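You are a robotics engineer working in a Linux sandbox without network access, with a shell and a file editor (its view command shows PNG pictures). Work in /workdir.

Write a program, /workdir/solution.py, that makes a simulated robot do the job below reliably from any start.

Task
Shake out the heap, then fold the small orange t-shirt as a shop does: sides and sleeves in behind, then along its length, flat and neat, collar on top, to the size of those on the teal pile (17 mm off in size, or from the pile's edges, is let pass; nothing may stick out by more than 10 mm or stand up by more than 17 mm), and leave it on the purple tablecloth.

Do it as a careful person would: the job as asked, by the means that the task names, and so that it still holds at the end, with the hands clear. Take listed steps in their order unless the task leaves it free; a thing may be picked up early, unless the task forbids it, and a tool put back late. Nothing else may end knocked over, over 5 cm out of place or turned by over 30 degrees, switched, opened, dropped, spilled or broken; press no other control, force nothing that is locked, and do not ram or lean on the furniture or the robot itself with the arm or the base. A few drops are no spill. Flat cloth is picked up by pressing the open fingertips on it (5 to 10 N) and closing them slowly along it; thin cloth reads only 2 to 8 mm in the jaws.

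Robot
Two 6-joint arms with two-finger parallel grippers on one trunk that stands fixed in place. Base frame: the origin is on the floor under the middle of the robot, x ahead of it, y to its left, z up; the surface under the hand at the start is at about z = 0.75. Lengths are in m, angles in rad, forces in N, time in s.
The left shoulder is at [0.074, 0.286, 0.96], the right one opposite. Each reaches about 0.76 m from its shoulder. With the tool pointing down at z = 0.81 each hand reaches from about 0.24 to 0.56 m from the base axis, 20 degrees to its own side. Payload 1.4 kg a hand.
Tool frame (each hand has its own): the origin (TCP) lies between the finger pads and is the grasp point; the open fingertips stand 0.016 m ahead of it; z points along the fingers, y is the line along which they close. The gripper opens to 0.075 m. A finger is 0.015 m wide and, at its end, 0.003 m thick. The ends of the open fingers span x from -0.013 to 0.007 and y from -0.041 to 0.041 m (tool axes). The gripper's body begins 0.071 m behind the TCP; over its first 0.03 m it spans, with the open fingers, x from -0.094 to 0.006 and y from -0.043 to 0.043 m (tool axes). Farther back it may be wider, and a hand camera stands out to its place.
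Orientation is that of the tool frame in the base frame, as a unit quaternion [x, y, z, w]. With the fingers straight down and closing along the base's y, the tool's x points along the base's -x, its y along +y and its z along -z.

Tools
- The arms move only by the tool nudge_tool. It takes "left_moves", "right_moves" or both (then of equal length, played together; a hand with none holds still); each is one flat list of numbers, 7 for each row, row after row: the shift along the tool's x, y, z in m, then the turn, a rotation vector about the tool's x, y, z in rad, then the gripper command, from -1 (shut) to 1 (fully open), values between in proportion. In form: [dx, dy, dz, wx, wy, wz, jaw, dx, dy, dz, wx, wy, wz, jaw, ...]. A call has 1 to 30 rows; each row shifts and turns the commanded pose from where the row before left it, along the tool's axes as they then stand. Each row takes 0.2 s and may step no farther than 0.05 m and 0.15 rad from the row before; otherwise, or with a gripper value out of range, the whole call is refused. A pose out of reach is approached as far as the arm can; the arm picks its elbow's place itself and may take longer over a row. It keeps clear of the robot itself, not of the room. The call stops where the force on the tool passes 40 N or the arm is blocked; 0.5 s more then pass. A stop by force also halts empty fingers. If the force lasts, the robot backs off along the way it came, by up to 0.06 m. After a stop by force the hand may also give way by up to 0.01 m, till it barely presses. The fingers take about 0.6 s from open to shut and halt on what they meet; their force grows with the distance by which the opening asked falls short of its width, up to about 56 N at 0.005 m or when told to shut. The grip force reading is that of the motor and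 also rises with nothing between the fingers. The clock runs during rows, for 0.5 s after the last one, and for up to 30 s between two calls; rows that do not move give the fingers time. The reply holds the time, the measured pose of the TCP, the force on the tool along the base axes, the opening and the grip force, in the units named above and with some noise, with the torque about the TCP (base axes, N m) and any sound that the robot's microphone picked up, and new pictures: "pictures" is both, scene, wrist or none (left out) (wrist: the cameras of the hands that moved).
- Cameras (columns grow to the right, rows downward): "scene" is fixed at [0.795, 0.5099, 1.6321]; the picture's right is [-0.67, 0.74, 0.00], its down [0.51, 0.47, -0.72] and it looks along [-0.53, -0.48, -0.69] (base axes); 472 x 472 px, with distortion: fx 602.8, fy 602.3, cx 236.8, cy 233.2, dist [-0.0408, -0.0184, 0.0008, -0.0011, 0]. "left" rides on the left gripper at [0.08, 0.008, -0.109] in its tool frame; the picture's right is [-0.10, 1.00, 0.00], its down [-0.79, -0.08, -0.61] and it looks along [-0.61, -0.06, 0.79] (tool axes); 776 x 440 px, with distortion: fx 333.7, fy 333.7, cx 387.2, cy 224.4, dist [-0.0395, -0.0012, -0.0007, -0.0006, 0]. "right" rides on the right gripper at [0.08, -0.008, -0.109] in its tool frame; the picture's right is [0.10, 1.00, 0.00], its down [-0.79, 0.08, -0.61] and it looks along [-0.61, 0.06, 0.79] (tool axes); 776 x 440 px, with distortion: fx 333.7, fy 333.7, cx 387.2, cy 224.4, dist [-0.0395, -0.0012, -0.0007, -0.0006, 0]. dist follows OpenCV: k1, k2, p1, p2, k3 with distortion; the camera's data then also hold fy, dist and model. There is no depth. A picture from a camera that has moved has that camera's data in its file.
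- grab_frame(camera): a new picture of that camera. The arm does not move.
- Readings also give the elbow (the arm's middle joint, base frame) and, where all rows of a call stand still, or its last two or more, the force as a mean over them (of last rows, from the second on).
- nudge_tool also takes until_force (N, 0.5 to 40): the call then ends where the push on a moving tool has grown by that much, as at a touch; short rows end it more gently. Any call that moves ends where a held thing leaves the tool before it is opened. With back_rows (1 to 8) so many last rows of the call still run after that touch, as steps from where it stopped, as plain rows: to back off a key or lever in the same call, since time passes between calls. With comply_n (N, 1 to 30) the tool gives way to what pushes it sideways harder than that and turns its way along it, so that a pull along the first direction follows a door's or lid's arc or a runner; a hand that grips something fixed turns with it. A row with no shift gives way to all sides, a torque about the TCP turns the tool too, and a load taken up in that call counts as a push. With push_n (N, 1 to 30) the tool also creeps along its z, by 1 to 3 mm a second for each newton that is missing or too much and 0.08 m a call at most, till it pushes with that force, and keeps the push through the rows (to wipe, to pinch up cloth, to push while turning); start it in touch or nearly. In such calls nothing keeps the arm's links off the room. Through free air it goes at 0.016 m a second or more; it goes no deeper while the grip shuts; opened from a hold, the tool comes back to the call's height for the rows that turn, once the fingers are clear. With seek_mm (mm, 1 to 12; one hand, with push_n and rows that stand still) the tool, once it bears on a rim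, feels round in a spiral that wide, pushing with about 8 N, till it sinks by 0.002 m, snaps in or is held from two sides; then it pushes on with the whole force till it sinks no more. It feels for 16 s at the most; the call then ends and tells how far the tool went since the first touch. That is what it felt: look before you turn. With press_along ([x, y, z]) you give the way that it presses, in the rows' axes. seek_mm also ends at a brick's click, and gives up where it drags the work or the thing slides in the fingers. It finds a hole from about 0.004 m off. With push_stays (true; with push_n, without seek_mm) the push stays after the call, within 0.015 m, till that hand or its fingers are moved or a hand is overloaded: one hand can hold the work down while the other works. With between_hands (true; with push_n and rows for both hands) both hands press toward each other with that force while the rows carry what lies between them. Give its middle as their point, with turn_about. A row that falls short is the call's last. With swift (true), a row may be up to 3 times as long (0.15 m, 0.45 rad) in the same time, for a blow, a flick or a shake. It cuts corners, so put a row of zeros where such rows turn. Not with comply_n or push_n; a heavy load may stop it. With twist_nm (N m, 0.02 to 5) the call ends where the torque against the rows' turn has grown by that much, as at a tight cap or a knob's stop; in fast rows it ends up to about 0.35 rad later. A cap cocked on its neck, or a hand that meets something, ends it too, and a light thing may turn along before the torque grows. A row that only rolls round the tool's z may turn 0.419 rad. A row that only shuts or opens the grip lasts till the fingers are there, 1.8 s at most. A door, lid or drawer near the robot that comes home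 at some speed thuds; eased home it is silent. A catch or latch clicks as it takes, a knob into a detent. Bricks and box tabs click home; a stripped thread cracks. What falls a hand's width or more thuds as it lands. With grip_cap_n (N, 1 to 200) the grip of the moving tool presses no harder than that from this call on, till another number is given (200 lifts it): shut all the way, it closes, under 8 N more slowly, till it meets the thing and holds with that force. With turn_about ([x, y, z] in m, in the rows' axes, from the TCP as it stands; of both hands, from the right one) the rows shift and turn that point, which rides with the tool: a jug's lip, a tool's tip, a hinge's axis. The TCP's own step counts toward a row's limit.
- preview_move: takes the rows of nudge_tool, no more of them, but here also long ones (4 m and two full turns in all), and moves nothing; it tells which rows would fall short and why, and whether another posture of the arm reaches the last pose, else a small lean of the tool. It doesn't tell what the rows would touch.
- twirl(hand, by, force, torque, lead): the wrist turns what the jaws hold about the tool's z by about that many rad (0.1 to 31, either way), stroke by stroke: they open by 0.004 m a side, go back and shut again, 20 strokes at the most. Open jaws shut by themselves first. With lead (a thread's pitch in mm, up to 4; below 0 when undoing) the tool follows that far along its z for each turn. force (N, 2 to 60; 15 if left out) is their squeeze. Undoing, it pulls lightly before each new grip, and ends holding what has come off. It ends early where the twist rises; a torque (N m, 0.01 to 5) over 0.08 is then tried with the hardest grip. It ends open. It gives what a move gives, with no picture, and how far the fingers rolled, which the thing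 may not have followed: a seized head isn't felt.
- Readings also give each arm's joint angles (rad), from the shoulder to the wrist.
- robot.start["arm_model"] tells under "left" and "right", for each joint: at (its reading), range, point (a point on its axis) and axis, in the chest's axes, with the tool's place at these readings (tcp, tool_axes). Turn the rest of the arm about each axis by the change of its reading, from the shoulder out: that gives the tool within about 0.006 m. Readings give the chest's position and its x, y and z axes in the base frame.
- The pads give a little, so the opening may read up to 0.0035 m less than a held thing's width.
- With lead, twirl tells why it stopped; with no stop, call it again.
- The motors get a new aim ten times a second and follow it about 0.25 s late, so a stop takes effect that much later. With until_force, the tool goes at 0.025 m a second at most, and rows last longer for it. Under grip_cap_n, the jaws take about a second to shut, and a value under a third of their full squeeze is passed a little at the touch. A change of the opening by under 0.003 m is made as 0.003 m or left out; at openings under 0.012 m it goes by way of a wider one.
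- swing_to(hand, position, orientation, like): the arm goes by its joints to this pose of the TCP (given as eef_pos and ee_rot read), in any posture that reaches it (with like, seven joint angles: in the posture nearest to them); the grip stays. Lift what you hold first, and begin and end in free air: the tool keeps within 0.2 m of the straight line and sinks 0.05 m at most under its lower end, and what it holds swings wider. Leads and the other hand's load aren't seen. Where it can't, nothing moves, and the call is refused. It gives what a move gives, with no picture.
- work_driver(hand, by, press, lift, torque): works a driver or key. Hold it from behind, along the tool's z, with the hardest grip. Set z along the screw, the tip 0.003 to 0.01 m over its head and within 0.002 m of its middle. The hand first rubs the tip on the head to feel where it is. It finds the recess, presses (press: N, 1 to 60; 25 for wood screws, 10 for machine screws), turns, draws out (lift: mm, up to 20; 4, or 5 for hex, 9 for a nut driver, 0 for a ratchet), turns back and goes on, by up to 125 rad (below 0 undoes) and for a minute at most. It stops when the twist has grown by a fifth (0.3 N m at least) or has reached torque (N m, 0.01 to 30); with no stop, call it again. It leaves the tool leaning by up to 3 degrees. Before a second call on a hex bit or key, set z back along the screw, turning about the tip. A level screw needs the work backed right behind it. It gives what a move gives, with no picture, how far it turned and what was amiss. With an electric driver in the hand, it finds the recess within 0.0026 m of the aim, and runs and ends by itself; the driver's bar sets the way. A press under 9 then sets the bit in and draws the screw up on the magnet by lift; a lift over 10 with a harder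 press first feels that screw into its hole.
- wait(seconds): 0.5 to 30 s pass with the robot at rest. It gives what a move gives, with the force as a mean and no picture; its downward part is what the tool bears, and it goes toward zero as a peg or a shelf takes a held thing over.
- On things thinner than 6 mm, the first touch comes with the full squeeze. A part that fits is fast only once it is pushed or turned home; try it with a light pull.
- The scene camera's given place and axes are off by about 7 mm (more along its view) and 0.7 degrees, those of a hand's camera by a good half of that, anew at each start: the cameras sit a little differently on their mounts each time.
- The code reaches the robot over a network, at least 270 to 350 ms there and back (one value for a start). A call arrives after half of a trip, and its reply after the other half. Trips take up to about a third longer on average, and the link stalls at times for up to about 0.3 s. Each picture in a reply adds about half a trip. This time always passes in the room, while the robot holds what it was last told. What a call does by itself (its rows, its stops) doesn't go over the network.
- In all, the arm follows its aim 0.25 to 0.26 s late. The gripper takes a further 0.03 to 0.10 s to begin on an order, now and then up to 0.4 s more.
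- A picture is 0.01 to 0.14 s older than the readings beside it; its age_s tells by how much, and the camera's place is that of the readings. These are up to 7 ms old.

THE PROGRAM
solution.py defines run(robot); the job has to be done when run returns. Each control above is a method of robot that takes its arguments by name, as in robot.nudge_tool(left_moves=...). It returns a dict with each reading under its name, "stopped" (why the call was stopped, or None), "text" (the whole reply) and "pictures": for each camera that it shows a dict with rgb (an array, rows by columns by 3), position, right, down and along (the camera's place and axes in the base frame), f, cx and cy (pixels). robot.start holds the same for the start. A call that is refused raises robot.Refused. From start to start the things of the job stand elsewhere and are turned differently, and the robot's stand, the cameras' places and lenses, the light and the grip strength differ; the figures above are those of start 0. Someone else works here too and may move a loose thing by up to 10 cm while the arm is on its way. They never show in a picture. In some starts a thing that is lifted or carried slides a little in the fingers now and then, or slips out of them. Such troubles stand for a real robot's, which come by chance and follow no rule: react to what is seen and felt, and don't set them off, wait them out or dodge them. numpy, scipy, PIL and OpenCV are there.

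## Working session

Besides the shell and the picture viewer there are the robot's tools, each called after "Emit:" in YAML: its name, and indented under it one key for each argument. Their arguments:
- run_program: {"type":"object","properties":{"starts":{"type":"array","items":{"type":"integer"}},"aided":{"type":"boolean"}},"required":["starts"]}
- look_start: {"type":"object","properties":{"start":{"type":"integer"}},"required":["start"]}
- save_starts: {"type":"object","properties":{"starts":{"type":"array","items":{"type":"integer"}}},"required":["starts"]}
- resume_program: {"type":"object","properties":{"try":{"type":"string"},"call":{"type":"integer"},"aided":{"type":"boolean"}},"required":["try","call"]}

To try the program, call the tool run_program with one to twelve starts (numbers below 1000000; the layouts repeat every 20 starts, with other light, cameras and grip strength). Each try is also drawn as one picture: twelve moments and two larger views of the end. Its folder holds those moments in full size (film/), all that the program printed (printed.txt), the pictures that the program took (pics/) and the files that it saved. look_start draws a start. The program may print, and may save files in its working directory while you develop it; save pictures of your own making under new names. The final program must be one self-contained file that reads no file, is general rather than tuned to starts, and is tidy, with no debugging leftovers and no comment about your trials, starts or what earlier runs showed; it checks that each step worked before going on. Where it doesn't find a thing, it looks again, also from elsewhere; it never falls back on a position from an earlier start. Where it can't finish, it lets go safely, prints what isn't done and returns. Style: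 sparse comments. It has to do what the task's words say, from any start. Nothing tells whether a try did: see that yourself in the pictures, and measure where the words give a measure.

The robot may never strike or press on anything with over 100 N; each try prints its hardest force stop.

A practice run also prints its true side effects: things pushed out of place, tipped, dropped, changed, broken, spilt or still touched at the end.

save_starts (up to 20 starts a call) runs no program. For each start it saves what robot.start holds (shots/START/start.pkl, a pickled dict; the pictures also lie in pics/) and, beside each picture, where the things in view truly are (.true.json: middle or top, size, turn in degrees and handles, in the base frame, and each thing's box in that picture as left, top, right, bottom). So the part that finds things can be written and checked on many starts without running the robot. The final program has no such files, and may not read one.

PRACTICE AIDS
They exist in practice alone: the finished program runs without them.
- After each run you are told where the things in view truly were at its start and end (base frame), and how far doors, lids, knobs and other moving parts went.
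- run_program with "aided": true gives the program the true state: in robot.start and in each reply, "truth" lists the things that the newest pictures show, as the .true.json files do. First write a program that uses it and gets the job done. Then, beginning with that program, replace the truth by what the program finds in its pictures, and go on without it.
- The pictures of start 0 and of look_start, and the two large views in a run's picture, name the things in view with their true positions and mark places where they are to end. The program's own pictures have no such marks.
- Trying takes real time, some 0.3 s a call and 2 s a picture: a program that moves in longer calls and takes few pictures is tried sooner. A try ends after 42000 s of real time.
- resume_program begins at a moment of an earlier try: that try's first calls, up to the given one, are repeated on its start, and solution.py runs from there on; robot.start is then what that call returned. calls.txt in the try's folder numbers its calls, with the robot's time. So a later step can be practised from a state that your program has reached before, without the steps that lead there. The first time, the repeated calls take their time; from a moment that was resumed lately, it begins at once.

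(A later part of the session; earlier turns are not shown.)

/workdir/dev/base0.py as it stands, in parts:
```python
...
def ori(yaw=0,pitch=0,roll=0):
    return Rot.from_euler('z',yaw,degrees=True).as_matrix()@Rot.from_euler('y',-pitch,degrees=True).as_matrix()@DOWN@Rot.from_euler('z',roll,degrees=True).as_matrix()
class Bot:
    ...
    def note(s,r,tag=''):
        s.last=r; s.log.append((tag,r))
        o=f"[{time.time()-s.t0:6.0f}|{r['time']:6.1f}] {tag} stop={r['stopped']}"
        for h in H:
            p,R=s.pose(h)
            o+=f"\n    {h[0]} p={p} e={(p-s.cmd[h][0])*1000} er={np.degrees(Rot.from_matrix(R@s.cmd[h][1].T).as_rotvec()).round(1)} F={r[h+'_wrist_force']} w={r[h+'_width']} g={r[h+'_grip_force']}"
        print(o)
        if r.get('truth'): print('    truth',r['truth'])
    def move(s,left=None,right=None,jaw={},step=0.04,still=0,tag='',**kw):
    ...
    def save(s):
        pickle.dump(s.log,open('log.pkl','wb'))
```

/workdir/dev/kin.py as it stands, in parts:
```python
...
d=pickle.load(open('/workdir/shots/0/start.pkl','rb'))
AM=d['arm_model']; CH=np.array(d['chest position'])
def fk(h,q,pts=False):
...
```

```bash
cd /workdir/runs/003_start1; cat calls.txt | cut -c1-200; grep -v -e truth -e ^left -e ^right -e ^chest printed.txt | cut -c1-250
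```

```text
1 1.5 s nudge_tool
2 3.0 s nudge_tool
3 4.0 s nudge_tool
4 5.9 s nudge_tool
5 8.4 s nudge_tool
6 14.9 s nudge_tool
7 16.8 s nudge_tool
8 20.5 s nudge_tool
[{'name': 'purple tablecloth', 'top': [0.48, -0.14, 0.75], 'size': [0.91, 0.55], 'yaw': -90.0}, {'name': 'small orange t-shirt', 'centre': [0.365, 0.132, 0.784], 'corners': [[0.468, 0.112, 0.762], [0.327, 0.242, 0.758], [0.272, 0.195, 0.779], [0.343,
[     3|   1.5] look stop=None
    l p=[0.3008 0.1196 1.0771] e=[ 0.8 -0.4 -2.9] er=[-0.2  0.2  0.1] F=[-0.4, 1.6, -2.5] w=0.0749 g=0.1
    r p=[ 0.2982 -0.2469  1.0795] e=[-1.8  3.1 -0.5] er=[ 0.1  0.3 -0.1] F=[-1.1, 0.9, -1.4] w=0.0749 g=0.0
time: 1.5
[     4|   3.0] still stop=None
    l p=[0.3008 0.1191 1.0779] e=[ 0.8 -0.9 -2.1] er=[-0.4  0.   0. ] F=[0.8, -0.6, 0.4] w=0.0749 g=0.0
    r p=[ 0.2982 -0.247   1.0797] e=[-1.8  3.  -0.3] er=[ 0.1  0.2 -0.1] F=[0.3, -0.2, -0.8] w=0.0749 g=0.1
[     4|   4.0] still stop=None
    l p=[0.3008 0.1191 1.0779] e=[ 0.8 -0.9 -2.1] er=[-0.4  0.   0. ] F=[0.5, 0.8, 0.0] w=0.0749 g=0.0
    r p=[ 0.2983 -0.2471  1.0797] e=[-1.7  2.9 -0.3] er=[ 0.1  0.2 -0.1] F=[-0.1, 0.2, -1.4] w=0.0749 g=0.1
[     6|   5.9] above stop=None
    l p=[0.3586 0.138  0.9211] e=[-1.4  3.   1.1] er=[ 0.5 -0.1  0.5] F=[-0.5, 0.9, 0.8] w=0.0749 g=0.0
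    r p=[ 0.3491 -0.2994  0.9909] e=[-0.9  0.6  0.9] er=[-0.3 -0.1 -0.5] F=[-3.3, -0.4, -2.2] w=0.0749 g=0.1
[    14|   8.4] down stop=None
    l p=[0.3597 0.1364 0.8103] e=[-0.3  1.4  0.3] er=[ 0.3 -0.1  0.2] F=[-0.1, 0.1, 1.8] w=0.0749 g=0.0
    r p=[ 0.3493 -0.2993  0.9907] e=[-0.7  0.7  0.7] er=[-0.3 -0.2 -0.5] F=[-0.4, 0.7, 0.9] w=0.0749 g=0.1
[    79|  14.9] close stop=None
    l p=[0.36   0.136  0.8095] e=[ 0.   1.  -0.5] er=[0.2 0.2 0.1] F=[-0.7, -0.7, -0.1] w=0.0077 g=22.4
    r p=[ 0.3493 -0.2993  0.9906] e=[-0.7  0.7  0.6] er=[-0.3 -0.1 -0.5] F=[-1.3, 0.8, -0.4] w=0.0749 g=0.2
time: 14.9
[   101|  16.8] lift stop=None
    l p=[0.3806 0.0979 0.9966] e=[ 0.6 -2.1 -3.4] er=[-0.6  0.5  0.7] F=[0.4, -0.3, -2.0] w=0.0077 g=21.0
    r p=[ 0.3493 -0.2993  0.9905] e=[-0.7  0.7  0.5] er=[-0.3 -0.1 -0.5] F=[-0.4, 0.3, -1.1] w=0.0749 g=0.0
time: 16.8
[   147|  20.5] lift2 stop=None
    l p=[0.4213 0.0521 1.2914] e=[ 1.3  2.1 -8.6] er=[0.5 1.4 1. ] F=[0.2, -1.4, -1.2] w=0.0074 g=21.6
    r p=[ 0.2992 -0.3001  1.0497] e=[-0.8 -0.1 -0.3] er=[-0.3  0.3 -0.2] F=[-1.4, 1.0, -1.4] w=0.0749 g=0.0
time: 20.5
```

View /workdir/runs/003_start1/film.png

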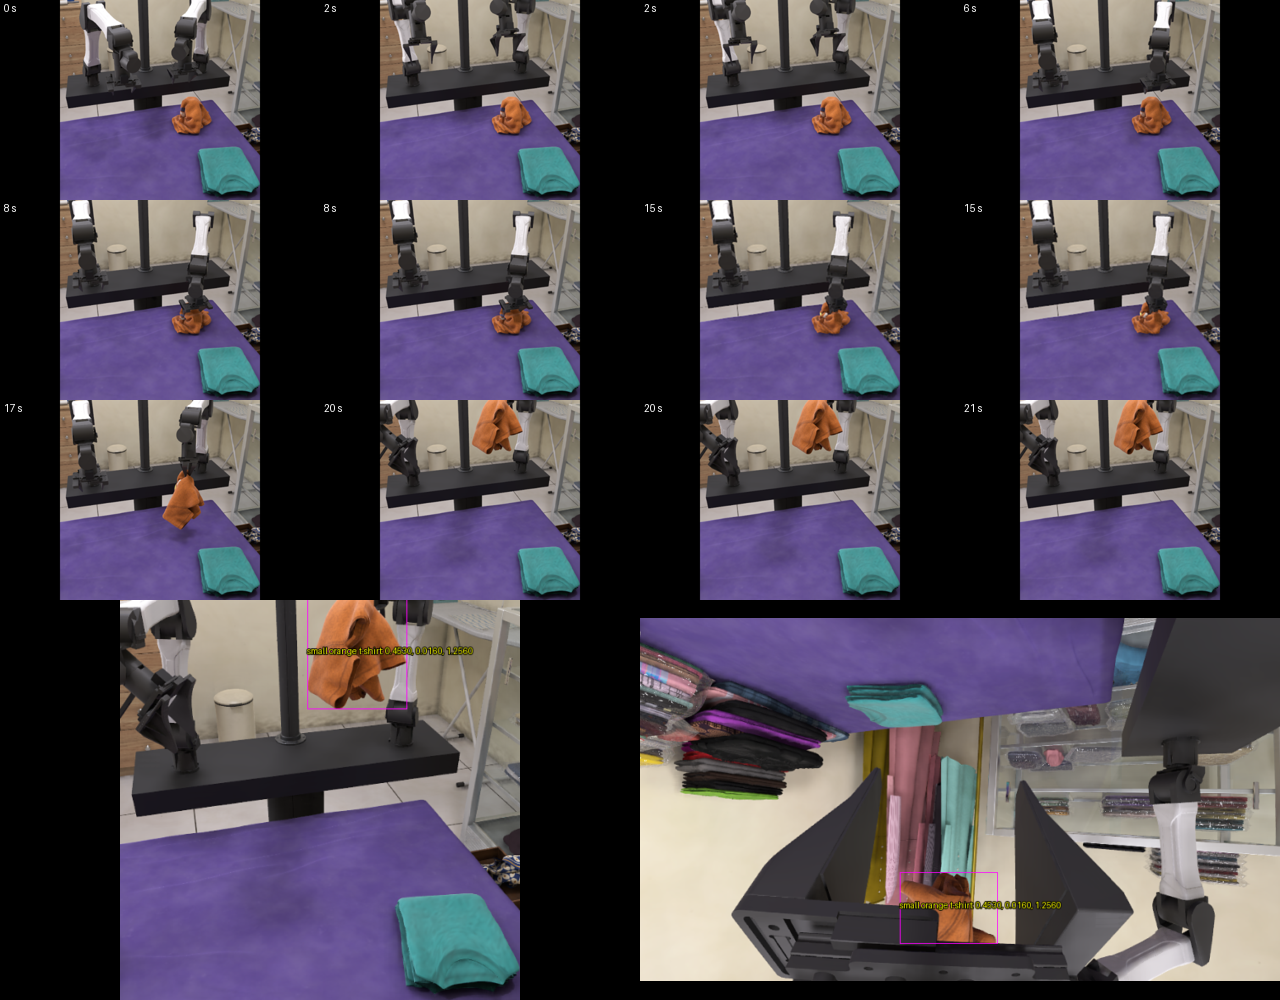

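```bash
cd /workdir/dev; cat > vis.py <<'EOF'
import numpy as np, cv2, json, pickle
from PIL import Image
def load(path):
    c=json.load(open(path.replace('.png','.json'))); c={k:(np.array(v) if isinstance(v,list) else v) for k,v in c.items()}
    c['rgb']=np.array(Image.open(path).convert('RGB')); return c
def project(c,P):
    q=(np.asarray(P)-c['position'])@np.array([c['right'],c['down'],c['along']]).T
    z=np.maximum(q[...,2],1e-3); x=q[...,0]/z;y=q[...,1]/z; r=np.minimum(x*x+y*y,3.5)
    k1,k2,p1,p2,k3=c['dist']; g=1+k1*r+k2*r*r
    return np.stack([c['f']*(x*g+2*p1*x*y+p2*(r+2*x*x))+c['cx'],c['fy']*(y*g+p1*(r+2*y*y)+2*p2*x*y)+c['cy']],-1)
def ortho(c,z=0.75,res=0.0015,x=(0.1,1.0),y=(-0.8,0.45)):
    X,Y=np.meshgrid(np.arange(x[1],x[0],-res),np.arange(y[1],y[0],-res),indexing='ij')
    uv=project(c,np.stack([X,Y,np.full_like(X,z)],-1)).astype(np.float32)
    im=cv2.remap(c['rgb'],uv[...,0],uv[...,1],cv2.INTER_CUBIC)
    for gx in np.arange(np.ceil(x[0]*10)/10,x[1],0.1):
        for gy in np.arange(np.ceil(y[0]*10)/10,y[1],0.1):
            p=(int((y[1]-gy)/res),int((x[1]-gx)/res)); cv2.circle(im,p,1,(255,255,255),-1)
            if abs(gy)<1e-3 or abs(gx-0.2)<1e-3: cv2.putText(im,f'{gx if abs(gy)<1e-3 else gy:.1f}',p,0,0.35,(255,255,0))
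    return im
def tile(ims,n,path,scale=1):
    h=max(i.shape[0] for i in ims);w=max(i.shape[1] for i in ims); m=(len(ims)+n-1)//n
    o=np.zeros((h*m,w*n,3),np.uint8)
    for k,i in enumerate(ims): o[k//n*h:k//n*h+i.shape[0],k%n*w:k%n*w+i.shape[1]]=i
    if scale!=1:o=cv2.resize(o,None,fx=scale,fy=scale,interpolation=cv2.INTER_AREA if scale<1 else cv2.INTER_CUBIC)
    Image.fromarray(o).save(path)
EOF
python3 -c "
from vis import *
cs=[load('../runs/003_start1/pics/001_%s.png'%c) for c in ['left','right','scene']]
tile([cs[0]['rgb'],ortho(cs[0]),cs[1]['rgb'],ortho(cs[1]),cs[2]['rgb'],ortho(cs[2])],2,'../pics/a.png')
tile([ortho(load('../shots/%d/pics/000_scene.png'%i),res=0.003) for i in range(20)],4,'../pics/b.png')
"
```

```text
(no output)
```

View /workdir/pics/a.png

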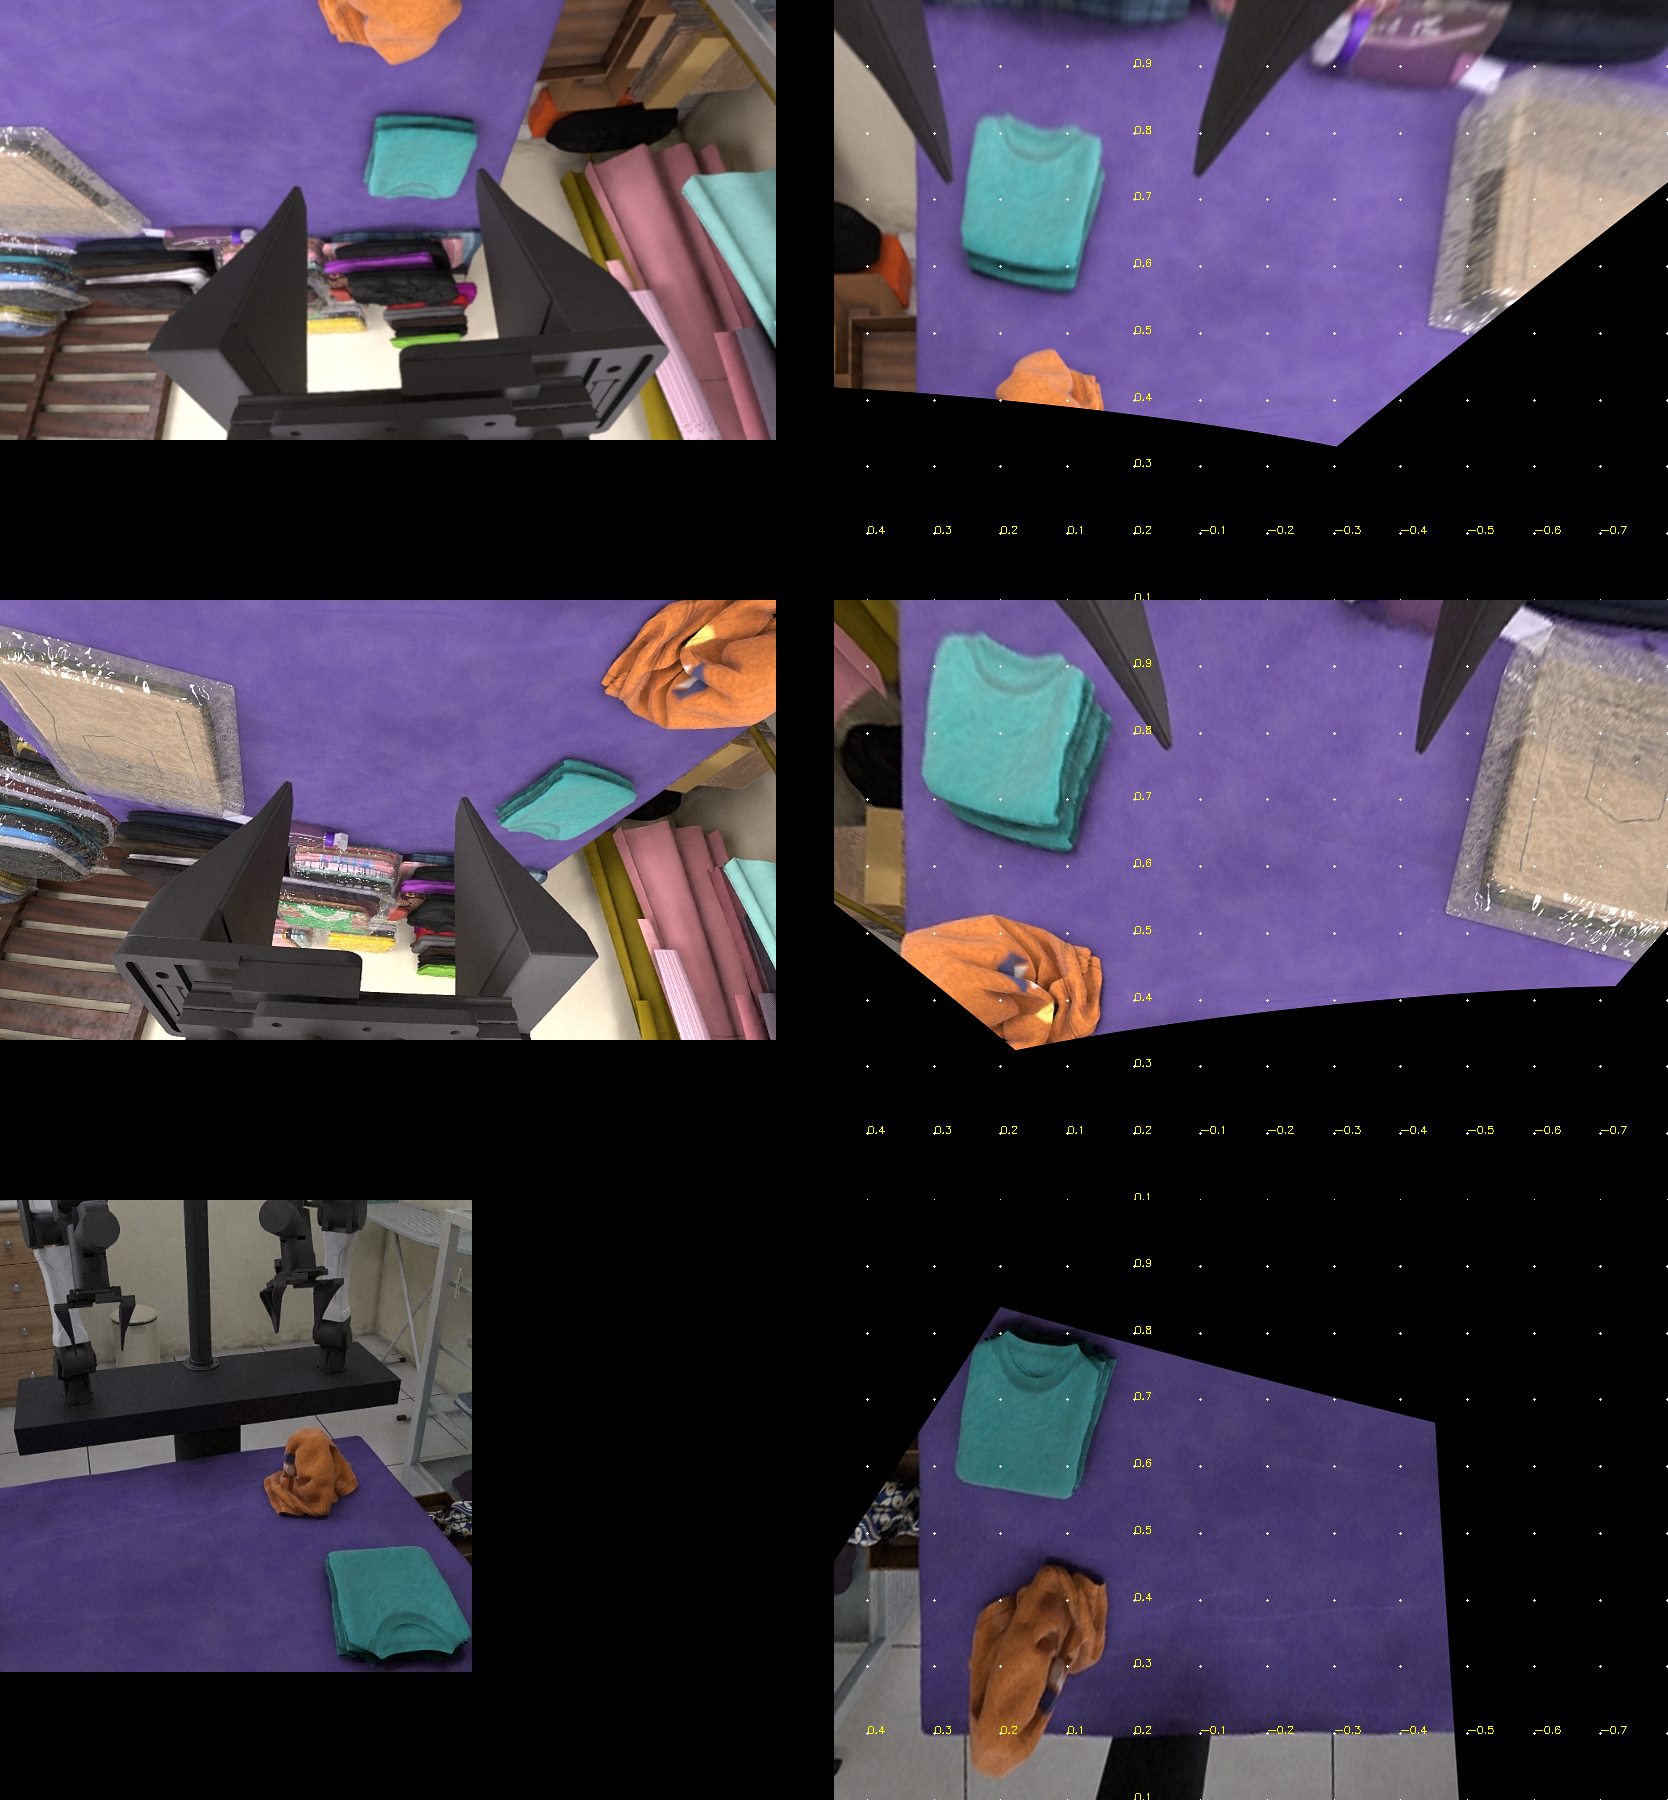

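View /workdir/pics/b.png

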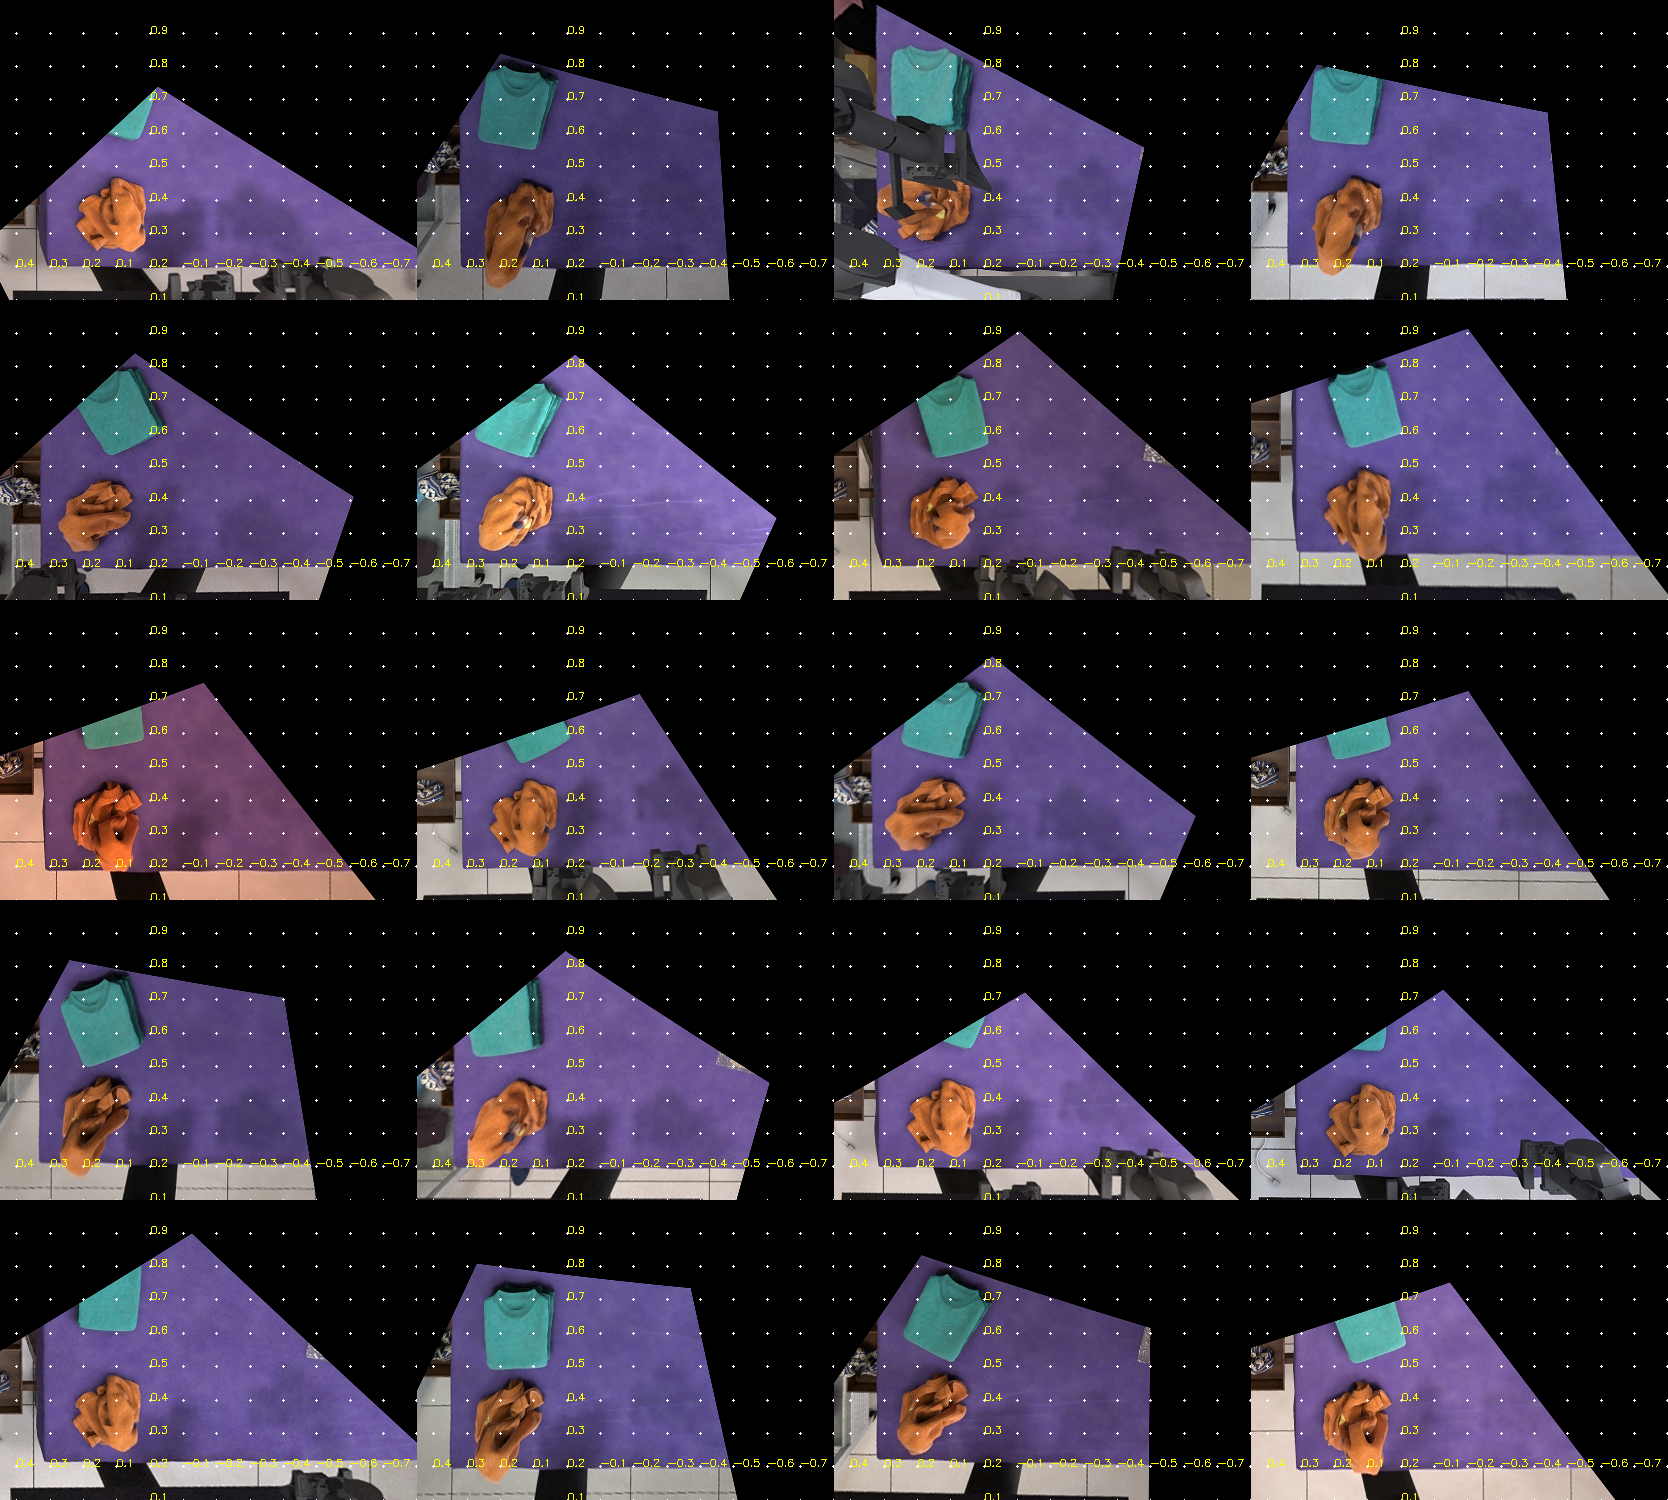

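```bash
cd /workdir && cat dev/base0.py - > solution.py <<'EOF'
def shirt(r): return [t for t in r['truth'] if 'orange' in t['name']][0]
def run(robot):
    b=Bot(robot); print('wall',time.time())
    import os; print(os.cpu_count())
    try:
        t=shirt(robot.start); k=round(float(robot.start['pictures']['scene']['position'][0]),2)
        pt={1.29:t['own_corners'][2],1.24:t['own_corners'][0],1.40:t['neck'],0.93:t['own_corners'][3]}[k]
        pt=np.array(pt); d=np.array(t['centre'])-pt; d[2]=0; pt=pt+0.015*d/np.linalg.norm(d)
        r=b.move(([*pt[:2],0.92],ori(0,0)),([0.35,-0.3,0.99],ori(0,0)),jaw={'left':0.3},tag='above')
        r=b.move(([*pt[:2],0.785],ori(0,0)),step=0.03,pictures='wrist',tag='down')
        r=b.move(b.cmd['left'],still=5,push_n=6,tag='press'); print(r['text'])
        rows=[]
        for j in np.linspace(0.3,-1,8)[1:]: rows+=[0]*6+[float(j)]
        r=robot.nudge_tool(left_moves=rows,push_n=6,pictures='wrist'); b.note(r,'close'); print(r['text'])
        r=b.move(([*pt[:2],0.85],ori(0,0)),pictures='wrist',tag='up')
        r=b.move(([0.38,0.1,1.0],ori(-15,20)),tag='lift')
        r=b.move(([0.36,-0.03,1.36],ori(-45,90)),([0.3,-0.4,1.05],ori(75,50)),pictures='both',tag='lift2',still=1)
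        r=b.move(([0.40,-0.25,1.15],ori(-55,70)),([0.3,-0.55,1.05],ori(0,30)),pictures='both',tag='over')
        r=b.move(([0.38,0.0,0.9],ori(-40,30)),tag='lay')
        r=b.move(([0.36,0.2,0.8],ori(-20,10)),tag='lay')
        r=b.move(jaw={'left':1},tag='open')
        r=b.move(([0.2,0.1,1.0],ori(0,0)),([0.2,-0.2,1.0],ori(0,0)),pictures='both',tag='look')
    finally:
        b.save(); print('wall',time.time())
EOF
```

```text
(no output)
```

Emit:
run_program:
  starts: [1,3,7,9]
  aided: true

```text
start 1: the program ran to its end; ended at 28 s after 12 calls; force stops 1, the hardest at 44 N; side effects: none; picture: runs/004_start1/film.png
truly, at the start (base frame, m): purple tablecloth top [0.48, -0.14, 0.75], turned -90.0 degrees; small orange t-shirt middle [0.365, 0.132, 0.784], its own corners (two of the hem, then the upper outer ends) [[0.435, 0.139, 0.752], [0.377, 0.129, 0.751], [0.331, 0.229, 0.751], [0.417, 0.056, 0.751]], the middle of its top edge [0.277, 0.154, 0.752], 20% lying open; folded teal t-shirt middle [0.711, 0.139, 0.781], turned -102.0 degrees; folded teal t-shirt middle [0.707, 0.128, 0.76], turned -104.0 degrees
truly, at the end (base frame, m): purple tablecloth top [0.48, -0.14, 0.75], turned -90.0 degrees; small orange t-shirt middle [0.363, 0.141, 0.777], its own corners (two of the hem, then the upper outer ends) [[0.435, 0.139, 0.752], [0.38, 0.128, 0.752], [0.329, 0.219, 0.751], [0.417, 0.056, 0.751]], the middle of its top edge [0.277, 0.154, 0.751], 20% lying open
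9 g=0.1
    truth [{'name': 'purple tablecloth', 'top': [0.48, -0.14, 0.75], 'size': [0.91, 0.55], 'yaw': -90.0}, {'name': 'small orange t-shirt', 'centre': [0.364, 0.142, 0.777], 'corners': [[0.468, 0.112, 0.763], [0.38, 0.227, 0.751], [0.267, 0.166, 0.767], [0.354, 0.042, 0.752]], 'top_z': 0.833, 'own_corners': [[0.435, 0.139, 0.752], [0.38, 0.128, 0.752], [0.329, 0.219, 0.751], [0.417, 0.056, 0.751]], 'lies_open': 0.2, 'neck': [0.277, 0.154, 0.751]}, {'name': 'batik kerchief', 'centre': [0.328, 0.538, 0.535], 'corners': [[0.403, 0.62, 0.508], [0.28, 0.635, 0.495], [0.295, 0.403, 0.518], [0.331, 0.403, 0.501]], 'top_z': 0.592, 'own_corners': [[0.317, 0.472, 0.502], [0.331, 0.403, 0.501], [0.403, 0.62, 0.508], [0.256, 0.59, 0.529]], 'lies_open': 0.18}]
[   127|  24.6] open stop=None
    l p=[0.2435 0.2325 0.7676] e=[-116.5   32.5  -32.4] er=[-0.5 10.1  4.3] F=[0.3, -6.4, 13.9] w=0.0739 g=0.1
    r p=[ 0.2672 -0.5096  1.0606] e=[-32.8  40.4  10.6] er=[ -9.1  11.5 -19.4] F=[-0.7, 0.2, 0.3] w=0.0749 g=0.0
    truth [{'name': 'purple tablecloth', 'top': [0.48, -0.14, 0.75], 'size': [0.91, 0.55], 'yaw': -90.0}, {'name': 'small orange t-shirt', 'centre': [0.363, 0.141, 0.777], 'corners': [[0.468, 0.112, 0.763], [0.38, 0.227, 0.751], [0.267, 0.165, 0.767], [0.354, 0.042, 0.752]], 'top_z': 0.833, 'own_corners': [[0.435, 0.139, 0.752], [0.38, 0.128, 0.752], [0.329, 0.219, 0.751], [0.417, 0.056, 0.751]], 'lies_open': 0.2, 'neck': [0.277, 0.154, 0.751]}, {'name': 'batik kerchief', 'centre': [0.328, 0.538, 0.535], 'corners': [[0.403, 0.62, 0.508], [0.28, 0.635, 0.495], [0.295, 0.403, 0.518], [0.331, 0.403, 0.501]], 'top_z': 0.592, 'own_corners': [[0.317, 0.472, 0.502], [0.331, 0.403, 0.501], [0.403, 0.62, 0.508], [0.256, 0.59, 0.529]], 'lies_open': 0.18}]
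[   141|  27.4] look stop=None
    l p=[0.1264 0.1268 0.9814] e=[-73.6  26.8 -18.6] er=[2.4 8.7 3.1] F=[-0.8, 1.7, -0.2] w=0.0746 g=0.1
    r p=[ 0.2729 -0.1568  0.9641] e=[ 72.9  43.2 -35.9] er=[ -9.1  11.1 -19.3] F=[-3.0, -2.3, -1.0] w=0.0749 g=0.0
    truth [{'name': 'purple tablecloth', 'top': [0.48, -0.14, 0.75], 'size': [0.91, 0.55], 'yaw': -90.0}, {'name': 'small orange t-shirt', 'centre': [0.363, 0.141, 0.777], 'corners': [[0.468, 0.112, 0.763], [0.38, 0.227, 0.751], [0.267, 0.165, 0.767], [0.354, 0.042, 0.752]], 'top_z': 0.833, 'own_corners': [[0.435, 0.139, 0.752], [0.38, 0.128, 0.752], [0.329, 0.219, 0.751], [0.417, 0.056, 0.751]], 'lies_open': 0.2, 'neck': [0.277, 0.154, 0.751]}]
wall 1798722224.8306928

start 3: the program ran to its end; ended at 32 s after 12 calls; force stops 0; side effects: none; picture: runs/004_start3/film.png
truly, at the start (base frame, m): purple tablecloth top [0.48, -0.14, 0.75], turned -90.0 degrees; small orange t-shirt middle [0.365, 0.132, 0.784], its own corners (two of the hem, then the upper outer ends) [[0.435, 0.139, 0.752], [0.377, 0.129, 0.751], [0.331, 0.229, 0.751], [0.417, 0.056, 0.751]], the middle of its top edge [0.277, 0.154, 0.752], 20% lying open; folded teal t-shirt middle [0.702, 0.141, 0.781], turned -97.0 degrees; folded teal t-shirt middle [0.7, 0.127, 0.76], turned -99.0 degrees
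truly, at the end (base frame, m): purple tablecloth top [0.48, -0.14, 0.75], turned -90.0 degrees; small orange t-shirt middle [0.369, 0.13, 0.778], its own corners (two of the hem, then the upper outer ends) [[0.435, 0.14, 0.752], [0.378, 0.13, 0.751], [0.331, 0.229, 0.751], [0.417, 0.056, 0.751]], the middle of its top edge [0.277, 0.154, 0.752], 20% lying open
1] w=0.075 g=0.1
    truth [{'name': 'purple tablecloth', 'top': [0.48, -0.14, 0.75], 'size': [0.91, 0.55], 'yaw': -90.0}, {'name': 'small orange t-shirt', 'centre': [0.369, 0.13, 0.778], 'corners': [[0.47, 0.106, 0.76], [0.391, 0.232, 0.762], [0.274, 0.195, 0.781], [0.343, 0.043, 0.757]], 'top_z': 0.854, 'own_corners': [[0.435, 0.14, 0.752], [0.378, 0.13, 0.751], [0.331, 0.229, 0.751], [0.417, 0.056, 0.751]], 'lies_open': 0.2, 'neck': [0.277, 0.154, 0.752]}, {'name': 'batik kerchief', 'centre': [0.328, 0.538, 0.535], 'corners': [[0.403, 0.62, 0.508], [0.28, 0.635, 0.495], [0.295, 0.403, 0.518], [0.331, 0.403, 0.501]], 'top_z': 0.592, 'own_corners': [[0.317, 0.472, 0.502], [0.331, 0.403, 0.501], [0.403, 0.62, 0.508], [0.256, 0.59, 0.529]], 'lies_open': 0.18}]
[   199|  28.8] open stop=None
    l p=[0.2368 0.28   0.7668] e=[-123.2   80.   -33.2] er=[ 6.1 10.9  4.9] F=[5.4, 2.2, 26.3] w=0.0742 g=0.1
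    r p=[ 0.2673 -0.5103  1.0597] e=[-32.7  39.7   9.7] er=[ -9.2  11.7 -19.3] F=[-0.9, 0.4, -1.5] w=0.075 g=0.1
    truth [{'name': 'purple tablecloth', 'top': [0.48, -0.14, 0.75], 'size': [0.91, 0.55], 'yaw': -90.0}, {'name': 'small orange t-shirt', 'centre': [0.369, 0.13, 0.778], 'corners': [[0.47, 0.106, 0.76], [0.391, 0.232, 0.762], [0.274, 0.195, 0.781], [0.343, 0.043, 0.757]], 'top_z': 0.854, 'own_corners': [[0.435, 0.14, 0.752], [0.378, 0.13, 0.751], [0.331, 0.229, 0.751], [0.417, 0.056, 0.751]], 'lies_open': 0.2, 'neck': [0.277, 0.154, 0.752]}, {'name': 'batik kerchief', 'centre': [0.328, 0.538, 0.535], 'corners': [[0.403, 0.62, 0.508], [0.28, 0.635, 0.495], [0.295, 0.403, 0.518], [0.331, 0.403, 0.501]], 'top_z': 0.592, 'own_corners': [[0.317, 0.472, 0.502], [0.331, 0.403, 0.501], [0.403, 0.62, 0.508], [0.256, 0.59, 0.529]], 'lies_open': 0.18}]
[   204|  31.6] look stop=None
    l p=[0.1288 0.146  0.9762] e=[-71.2  46.  -23.8] er=[ 6.  10.9  4.1] F=[-0.5, 0.6, -0.7] w=0.0748 g=0.2
    r p=[ 0.2756 -0.1571  0.9613] e=[ 75.6  42.9 -38.7] er=[ -9.   11.4 -19.5] F=[-2.6, -1.1, -2.3] w=0.075 g=0.0
    truth [{'name': 'purple tablecloth', 'top': [0.48, -0.14, 0.75], 'size': [0.91, 0.55], 'yaw': -90.0}, {'name': 'small orange t-shirt', 'centre': [0.369, 0.13, 0.778], 'corners': [[0.47, 0.106, 0.76], [0.391, 0.232, 0.762], [0.274, 0.195, 0.781], [0.343, 0.043, 0.757]], 'top_z': 0.854, 'own_corners': [[0.435, 0.14, 0.752], [0.378, 0.13, 0.751], [0.331, 0.229, 0.751], [0.417, 0.056, 0.751]], 'lies_open': 0.2, 'neck': [0.277, 0.154, 0.752]}]
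wall 1798722287.217869

start 7: the program ran to its end; ended at 34 s after 12 calls; force stops 0; side effects: none; picture: runs/004_start7/film.png
truly, at the start (base frame, m): purple tablecloth top [0.48, -0.14, 0.75], turned -90.0 degrees; small orange t-shirt middle [0.365, 0.132, 0.784], its own corners (two of the hem, then the upper outer ends) [[0.435, 0.139, 0.752], [0.377, 0.129, 0.751], [0.331, 0.229, 0.751], [0.417, 0.056, 0.751]], the middle of its top edge [0.277, 0.154, 0.752], 20% lying open; folded teal t-shirt middle [0.683, 0.124, 0.781], turned -74.0 degrees; folded teal t-shirt middle [0.685, 0.122, 0.76], turned -77.0 degrees
truly, at the end (base frame, m): purple tablecloth top [0.48, -0.14, 0.75], turned -90.0 degrees; small orange t-shirt middle [0.363, 0.131, 0.775], its own corners (two of the hem, then the upper outer ends) [[0.435, 0.14, 0.752], [0.377, 0.13, 0.751], [0.326, 0.226, 0.751], [0.417, 0.056, 0.751]], the middle of its top edge [0.279, 0.147, 0.752], 20% lying open
75 g=0.1
    truth [{'name': 'purple tablecloth', 'top': [0.48, -0.14, 0.75], 'size': [0.91, 0.55], 'yaw': -90.0}, {'name': 'small orange t-shirt', 'centre': [0.363, 0.131, 0.775], 'corners': [[0.468, 0.113, 0.764], [0.321, 0.237, 0.76], [0.252, 0.169, 0.753], [0.344, 0.042, 0.756]], 'top_z': 0.831, 'own_corners': [[0.435, 0.14, 0.752], [0.377, 0.13, 0.751], [0.326, 0.226, 0.751], [0.417, 0.056, 0.751]], 'lies_open': 0.2, 'neck': [0.279, 0.147, 0.752]}, {'name': 'batik kerchief', 'centre': [0.328, 0.538, 0.535], 'corners': [[0.403, 0.62, 0.508], [0.28, 0.635, 0.495], [0.295, 0.403, 0.518], [0.331, 0.403, 0.501]], 'top_z': 0.592, 'own_corners': [[0.317, 0.472, 0.502], [0.331, 0.403, 0.501], [0.403, 0.62, 0.508], [0.256, 0.59, 0.529]], 'lies_open': 0.18}]
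[   213|  30.3] open stop=None
    l p=[0.2365 0.2548 0.7647] e=[-123.5   54.8  -35.3] er=[-0.9 12.7  5.4] F=[2.0, -13.7, 28.3] w=0.0735 g=0.0
    r p=[ 0.2671 -0.5066  1.0603] e=[-32.9  43.4  10.3] er=[ -8.9  11.6 -19.4] F=[-1.1, 0.7, -1.7] w=0.075 g=0.0
    truth [{'name': 'purple tablecloth', 'top': [0.48, -0.14, 0.75], 'size': [0.91, 0.55], 'yaw': -90.0}, {'name': 'small orange t-shirt', 'centre': [0.363, 0.131, 0.775], 'corners': [[0.468, 0.113, 0.764], [0.321, 0.237, 0.76], [0.252, 0.169, 0.753], [0.344, 0.042, 0.756]], 'top_z': 0.831, 'own_corners': [[0.435, 0.14, 0.752], [0.377, 0.13, 0.751], [0.326, 0.226, 0.751], [0.417, 0.056, 0.751]], 'lies_open': 0.2, 'neck': [0.279, 0.147, 0.752]}, {'name': 'batik kerchief', 'centre': [0.328, 0.538, 0.535], 'corners': [[0.403, 0.62, 0.508], [0.28, 0.635, 0.495], [0.295, 0.403, 0.518], [0.331, 0.403, 0.501]], 'top_z': 0.592, 'own_corners': [[0.317, 0.472, 0.502], [0.331, 0.403, 0.501], [0.403, 0.62, 0.508], [0.256, 0.59, 0.529]], 'lies_open': 0.18}]
[   216|  33.2] look stop=None
    l p=[0.126  0.1449 0.9722] e=[-74.   44.9 -27.8] er=[ 6.3 10.8  4.4] F=[-0.5, 1.6, -1.1] w=0.075 g=0.0
    r p=[ 0.2744 -0.1544  0.9614] e=[ 74.4  45.6 -38.6] er=[ -9.   11.4 -19.5] F=[-2.8, -1.5, -1.5] w=0.075 g=0.1
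    truth [{'name': 'purple tablecloth', 'top': [0.48, -0.14, 0.75], 'size': [0.91, 0.55], 'yaw': -90.0}, {'name': 'small orange t-shirt', 'centre': [0.363, 0.131, 0.775], 'corners': [[0.468, 0.113, 0.764], [0.321, 0.237, 0.76], [0.252, 0.169, 0.753], [0.344, 0.042, 0.756]], 'top_z': 0.831, 'own_corners': [[0.435, 0.14, 0.752], [0.377, 0.13, 0.751], [0.326, 0.226, 0.751], [0.417, 0.056, 0.751]], 'lies_open': 0.2, 'neck': [0.279, 0.147, 0.752]}]
wall 1798722299.7097623

start 9: the program ran to its end; ended at 38 s after 12 calls; force stops 1, the hardest at 50 N; side effects: none; picture: runs/004_start9/film.png
truly, at the start (base frame, m): purple tablecloth top [0.48, -0.14, 0.75], turned -90.0 degrees; small orange t-shirt middle [0.365, 0.132, 0.784], its own corners (two of the hem, then the upper outer ends) [[0.435, 0.139, 0.752], [0.377, 0.129, 0.751], [0.331, 0.229, 0.751], [0.417, 0.056, 0.751]], the middle of its top edge [0.277, 0.154, 0.752], 20% lying open; folded teal t-shirt middle [0.658, 0.125, 0.781], turned -64.0 degrees; folded teal t-shirt middle [0.661, 0.115, 0.76], turned -66.0 degrees
truly, at the end (base frame, m): purple tablecloth top [0.48, -0.14, 0.75], turned -90.0 degrees; small orange t-shirt middle [0.368, 0.131, 0.777], its own corners (two of the hem, then the upper outer ends) [[0.436, 0.144, 0.752], [0.378, 0.13, 0.751], [0.331, 0.229, 0.751], [0.418, 0.055, 0.751]], the middle of its top edge [0.276, 0.154, 0.752], 20% lying open
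 0.501]], 'top_z': 0.592, 'own_corners': [[0.317, 0.472, 0.502], [0.331, 0.403, 0.501], [0.403, 0.62, 0.508], [0.256, 0.59, 0.529]], 'lies_open': 0.18}, {'name': 'folded teal t-shirt', 'centre': [0.658, 0.125, 0.781], 'size': [0.189, 0.229, 0.021], 'yaw': -64.0, 'tilt': 0, 'foot_top_z': [0.771, 0.792]}, {'name': 'folded teal t-shirt', 'centre': [0.661, 0.115, 0.76], 'size': [0.189, 0.229, 0.021], 'yaw': -66.0, 'tilt': 0, 'foot_top_z': [0.748, 0.772]}]
[   257|  34.9] open stop=None
    l p=[0.2419 0.2586 0.7683] e=[-118.1   58.6  -31.7] er=[ 2.1 11.   5. ] F=[1.1, -0.8, -1.4] w=0.0745 g=0.0
    r p=[ 0.2653 -0.5077  1.0593] e=[-34.7  42.3   9.3] er=[ -8.9  11.8 -19.4] F=[-1.0, 0.9, -0.3] w=0.0751 g=0.0
    truth [{'name': 'purple tablecloth', 'top': [0.48, -0.14, 0.75], 'size': [0.91, 0.55], 'yaw': -90.0}, {'name': 'small orange t-shirt', 'centre': [0.368, 0.131, 0.777], 'corners': [[0.473, 0.116, 0.763], [0.327, 0.241, 0.759], [0.268, 0.163, 0.766], [0.356, 0.042, 0.752]], 'top_z': 0.844, 'own_corners': [[0.436, 0.144, 0.752], [0.378, 0.13, 0.751], [0.331, 0.229, 0.751], [0.418, 0.055, 0.751]], 'lies_open': 0.2, 'neck': [0.276, 0.154, 0.752]}, {'name': 'batik kerchief', 'centre': [0.328, 0.538, 0.535], 'corners': [[0.403, 0.62, 0.508], [0.28, 0.635, 0.495], [0.295, 0.403, 0.518], [0.331, 0.403, 0.501]], 'top_z': 0.592, 'own_corners': [[0.317, 0.472, 0.502], [0.331, 0.403, 0.501], [0.403, 0.62, 0.508], [0.256, 0.59, 0.529]], 'lies_open': 0.18}, {'name': 'folded teal t-shirt', 'centre': [0.658, 0.125, 0.781], 'size': [0.189, 0.229, 0.021], 'yaw': -64.0, 'tilt': 0, 'foot_top_z': [0.771, 0.792]}, {'name': 'folded teal t-shirt', 'centre': [0.661, 0.115, 0.76], 'size': [0.189, 0.229, 0.021], 'yaw': -66.0, 'tilt': 0, 'foot_top_z': [0.748, 0.772]}]
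[   271|  37.7] look stop=None
    l p=[0.1315 0.1386 0.9874] e=[-68.5  38.6 -12.6] er=[ 2.8 10.7  4.7] F=[-1.7, 1.6, -0.5] w=0.0745 g=0.0
    r p=[ 0.2695 -0.153   0.9641] e=[ 69.5  47.  -35.9] er=[ -8.9  11.7 -18.9] F=[-1.9, -1.0, -0.2] w=0.0751 g=0.1
    truth [{'name': 'purple tablecloth', 'top': [0.48, -0.14, 0.75], 'size': [0.91, 0.55], 'yaw': -90.0}, {'name': 'small orange t-shirt', 'centre': [0.368, 0.131, 0.777], 'corners': [[0.473, 0.116, 0.763], [0.327, 0.241, 0.759], [0.268, 0.163, 0.766], [0.356, 0.042, 0.752]], 'top_z': 0.844, 'own_corners': [[0.436, 0.144, 0.752], [0.378, 0.13, 0.751], [0.331, 0.229, 0.751], [0.418, 0.055, 0.751]], 'lies_open': 0.2, 'neck': [0.276, 0.154, 0.752]}]
wall 1798722354.517196
```

```bash
cd /workdir/runs; grep wall */printed.txt
```

```text
004_start1/printed.txt:wall 1798722083.4740238
004_start1/printed.txt:wall 1798722224.8306928
004_start3/printed.txt:wall 1798722083.4389896
004_start3/printed.txt:wall 1798722287.217869
004_start7/printed.txt:wall 1798722083.4751134
004_start7/printed.txt:wall 1798722299.7097623
004_start9/printed.txt:wall 1798722083.4683948
004_start9/printed.txt:wall 1798722354.517196
```

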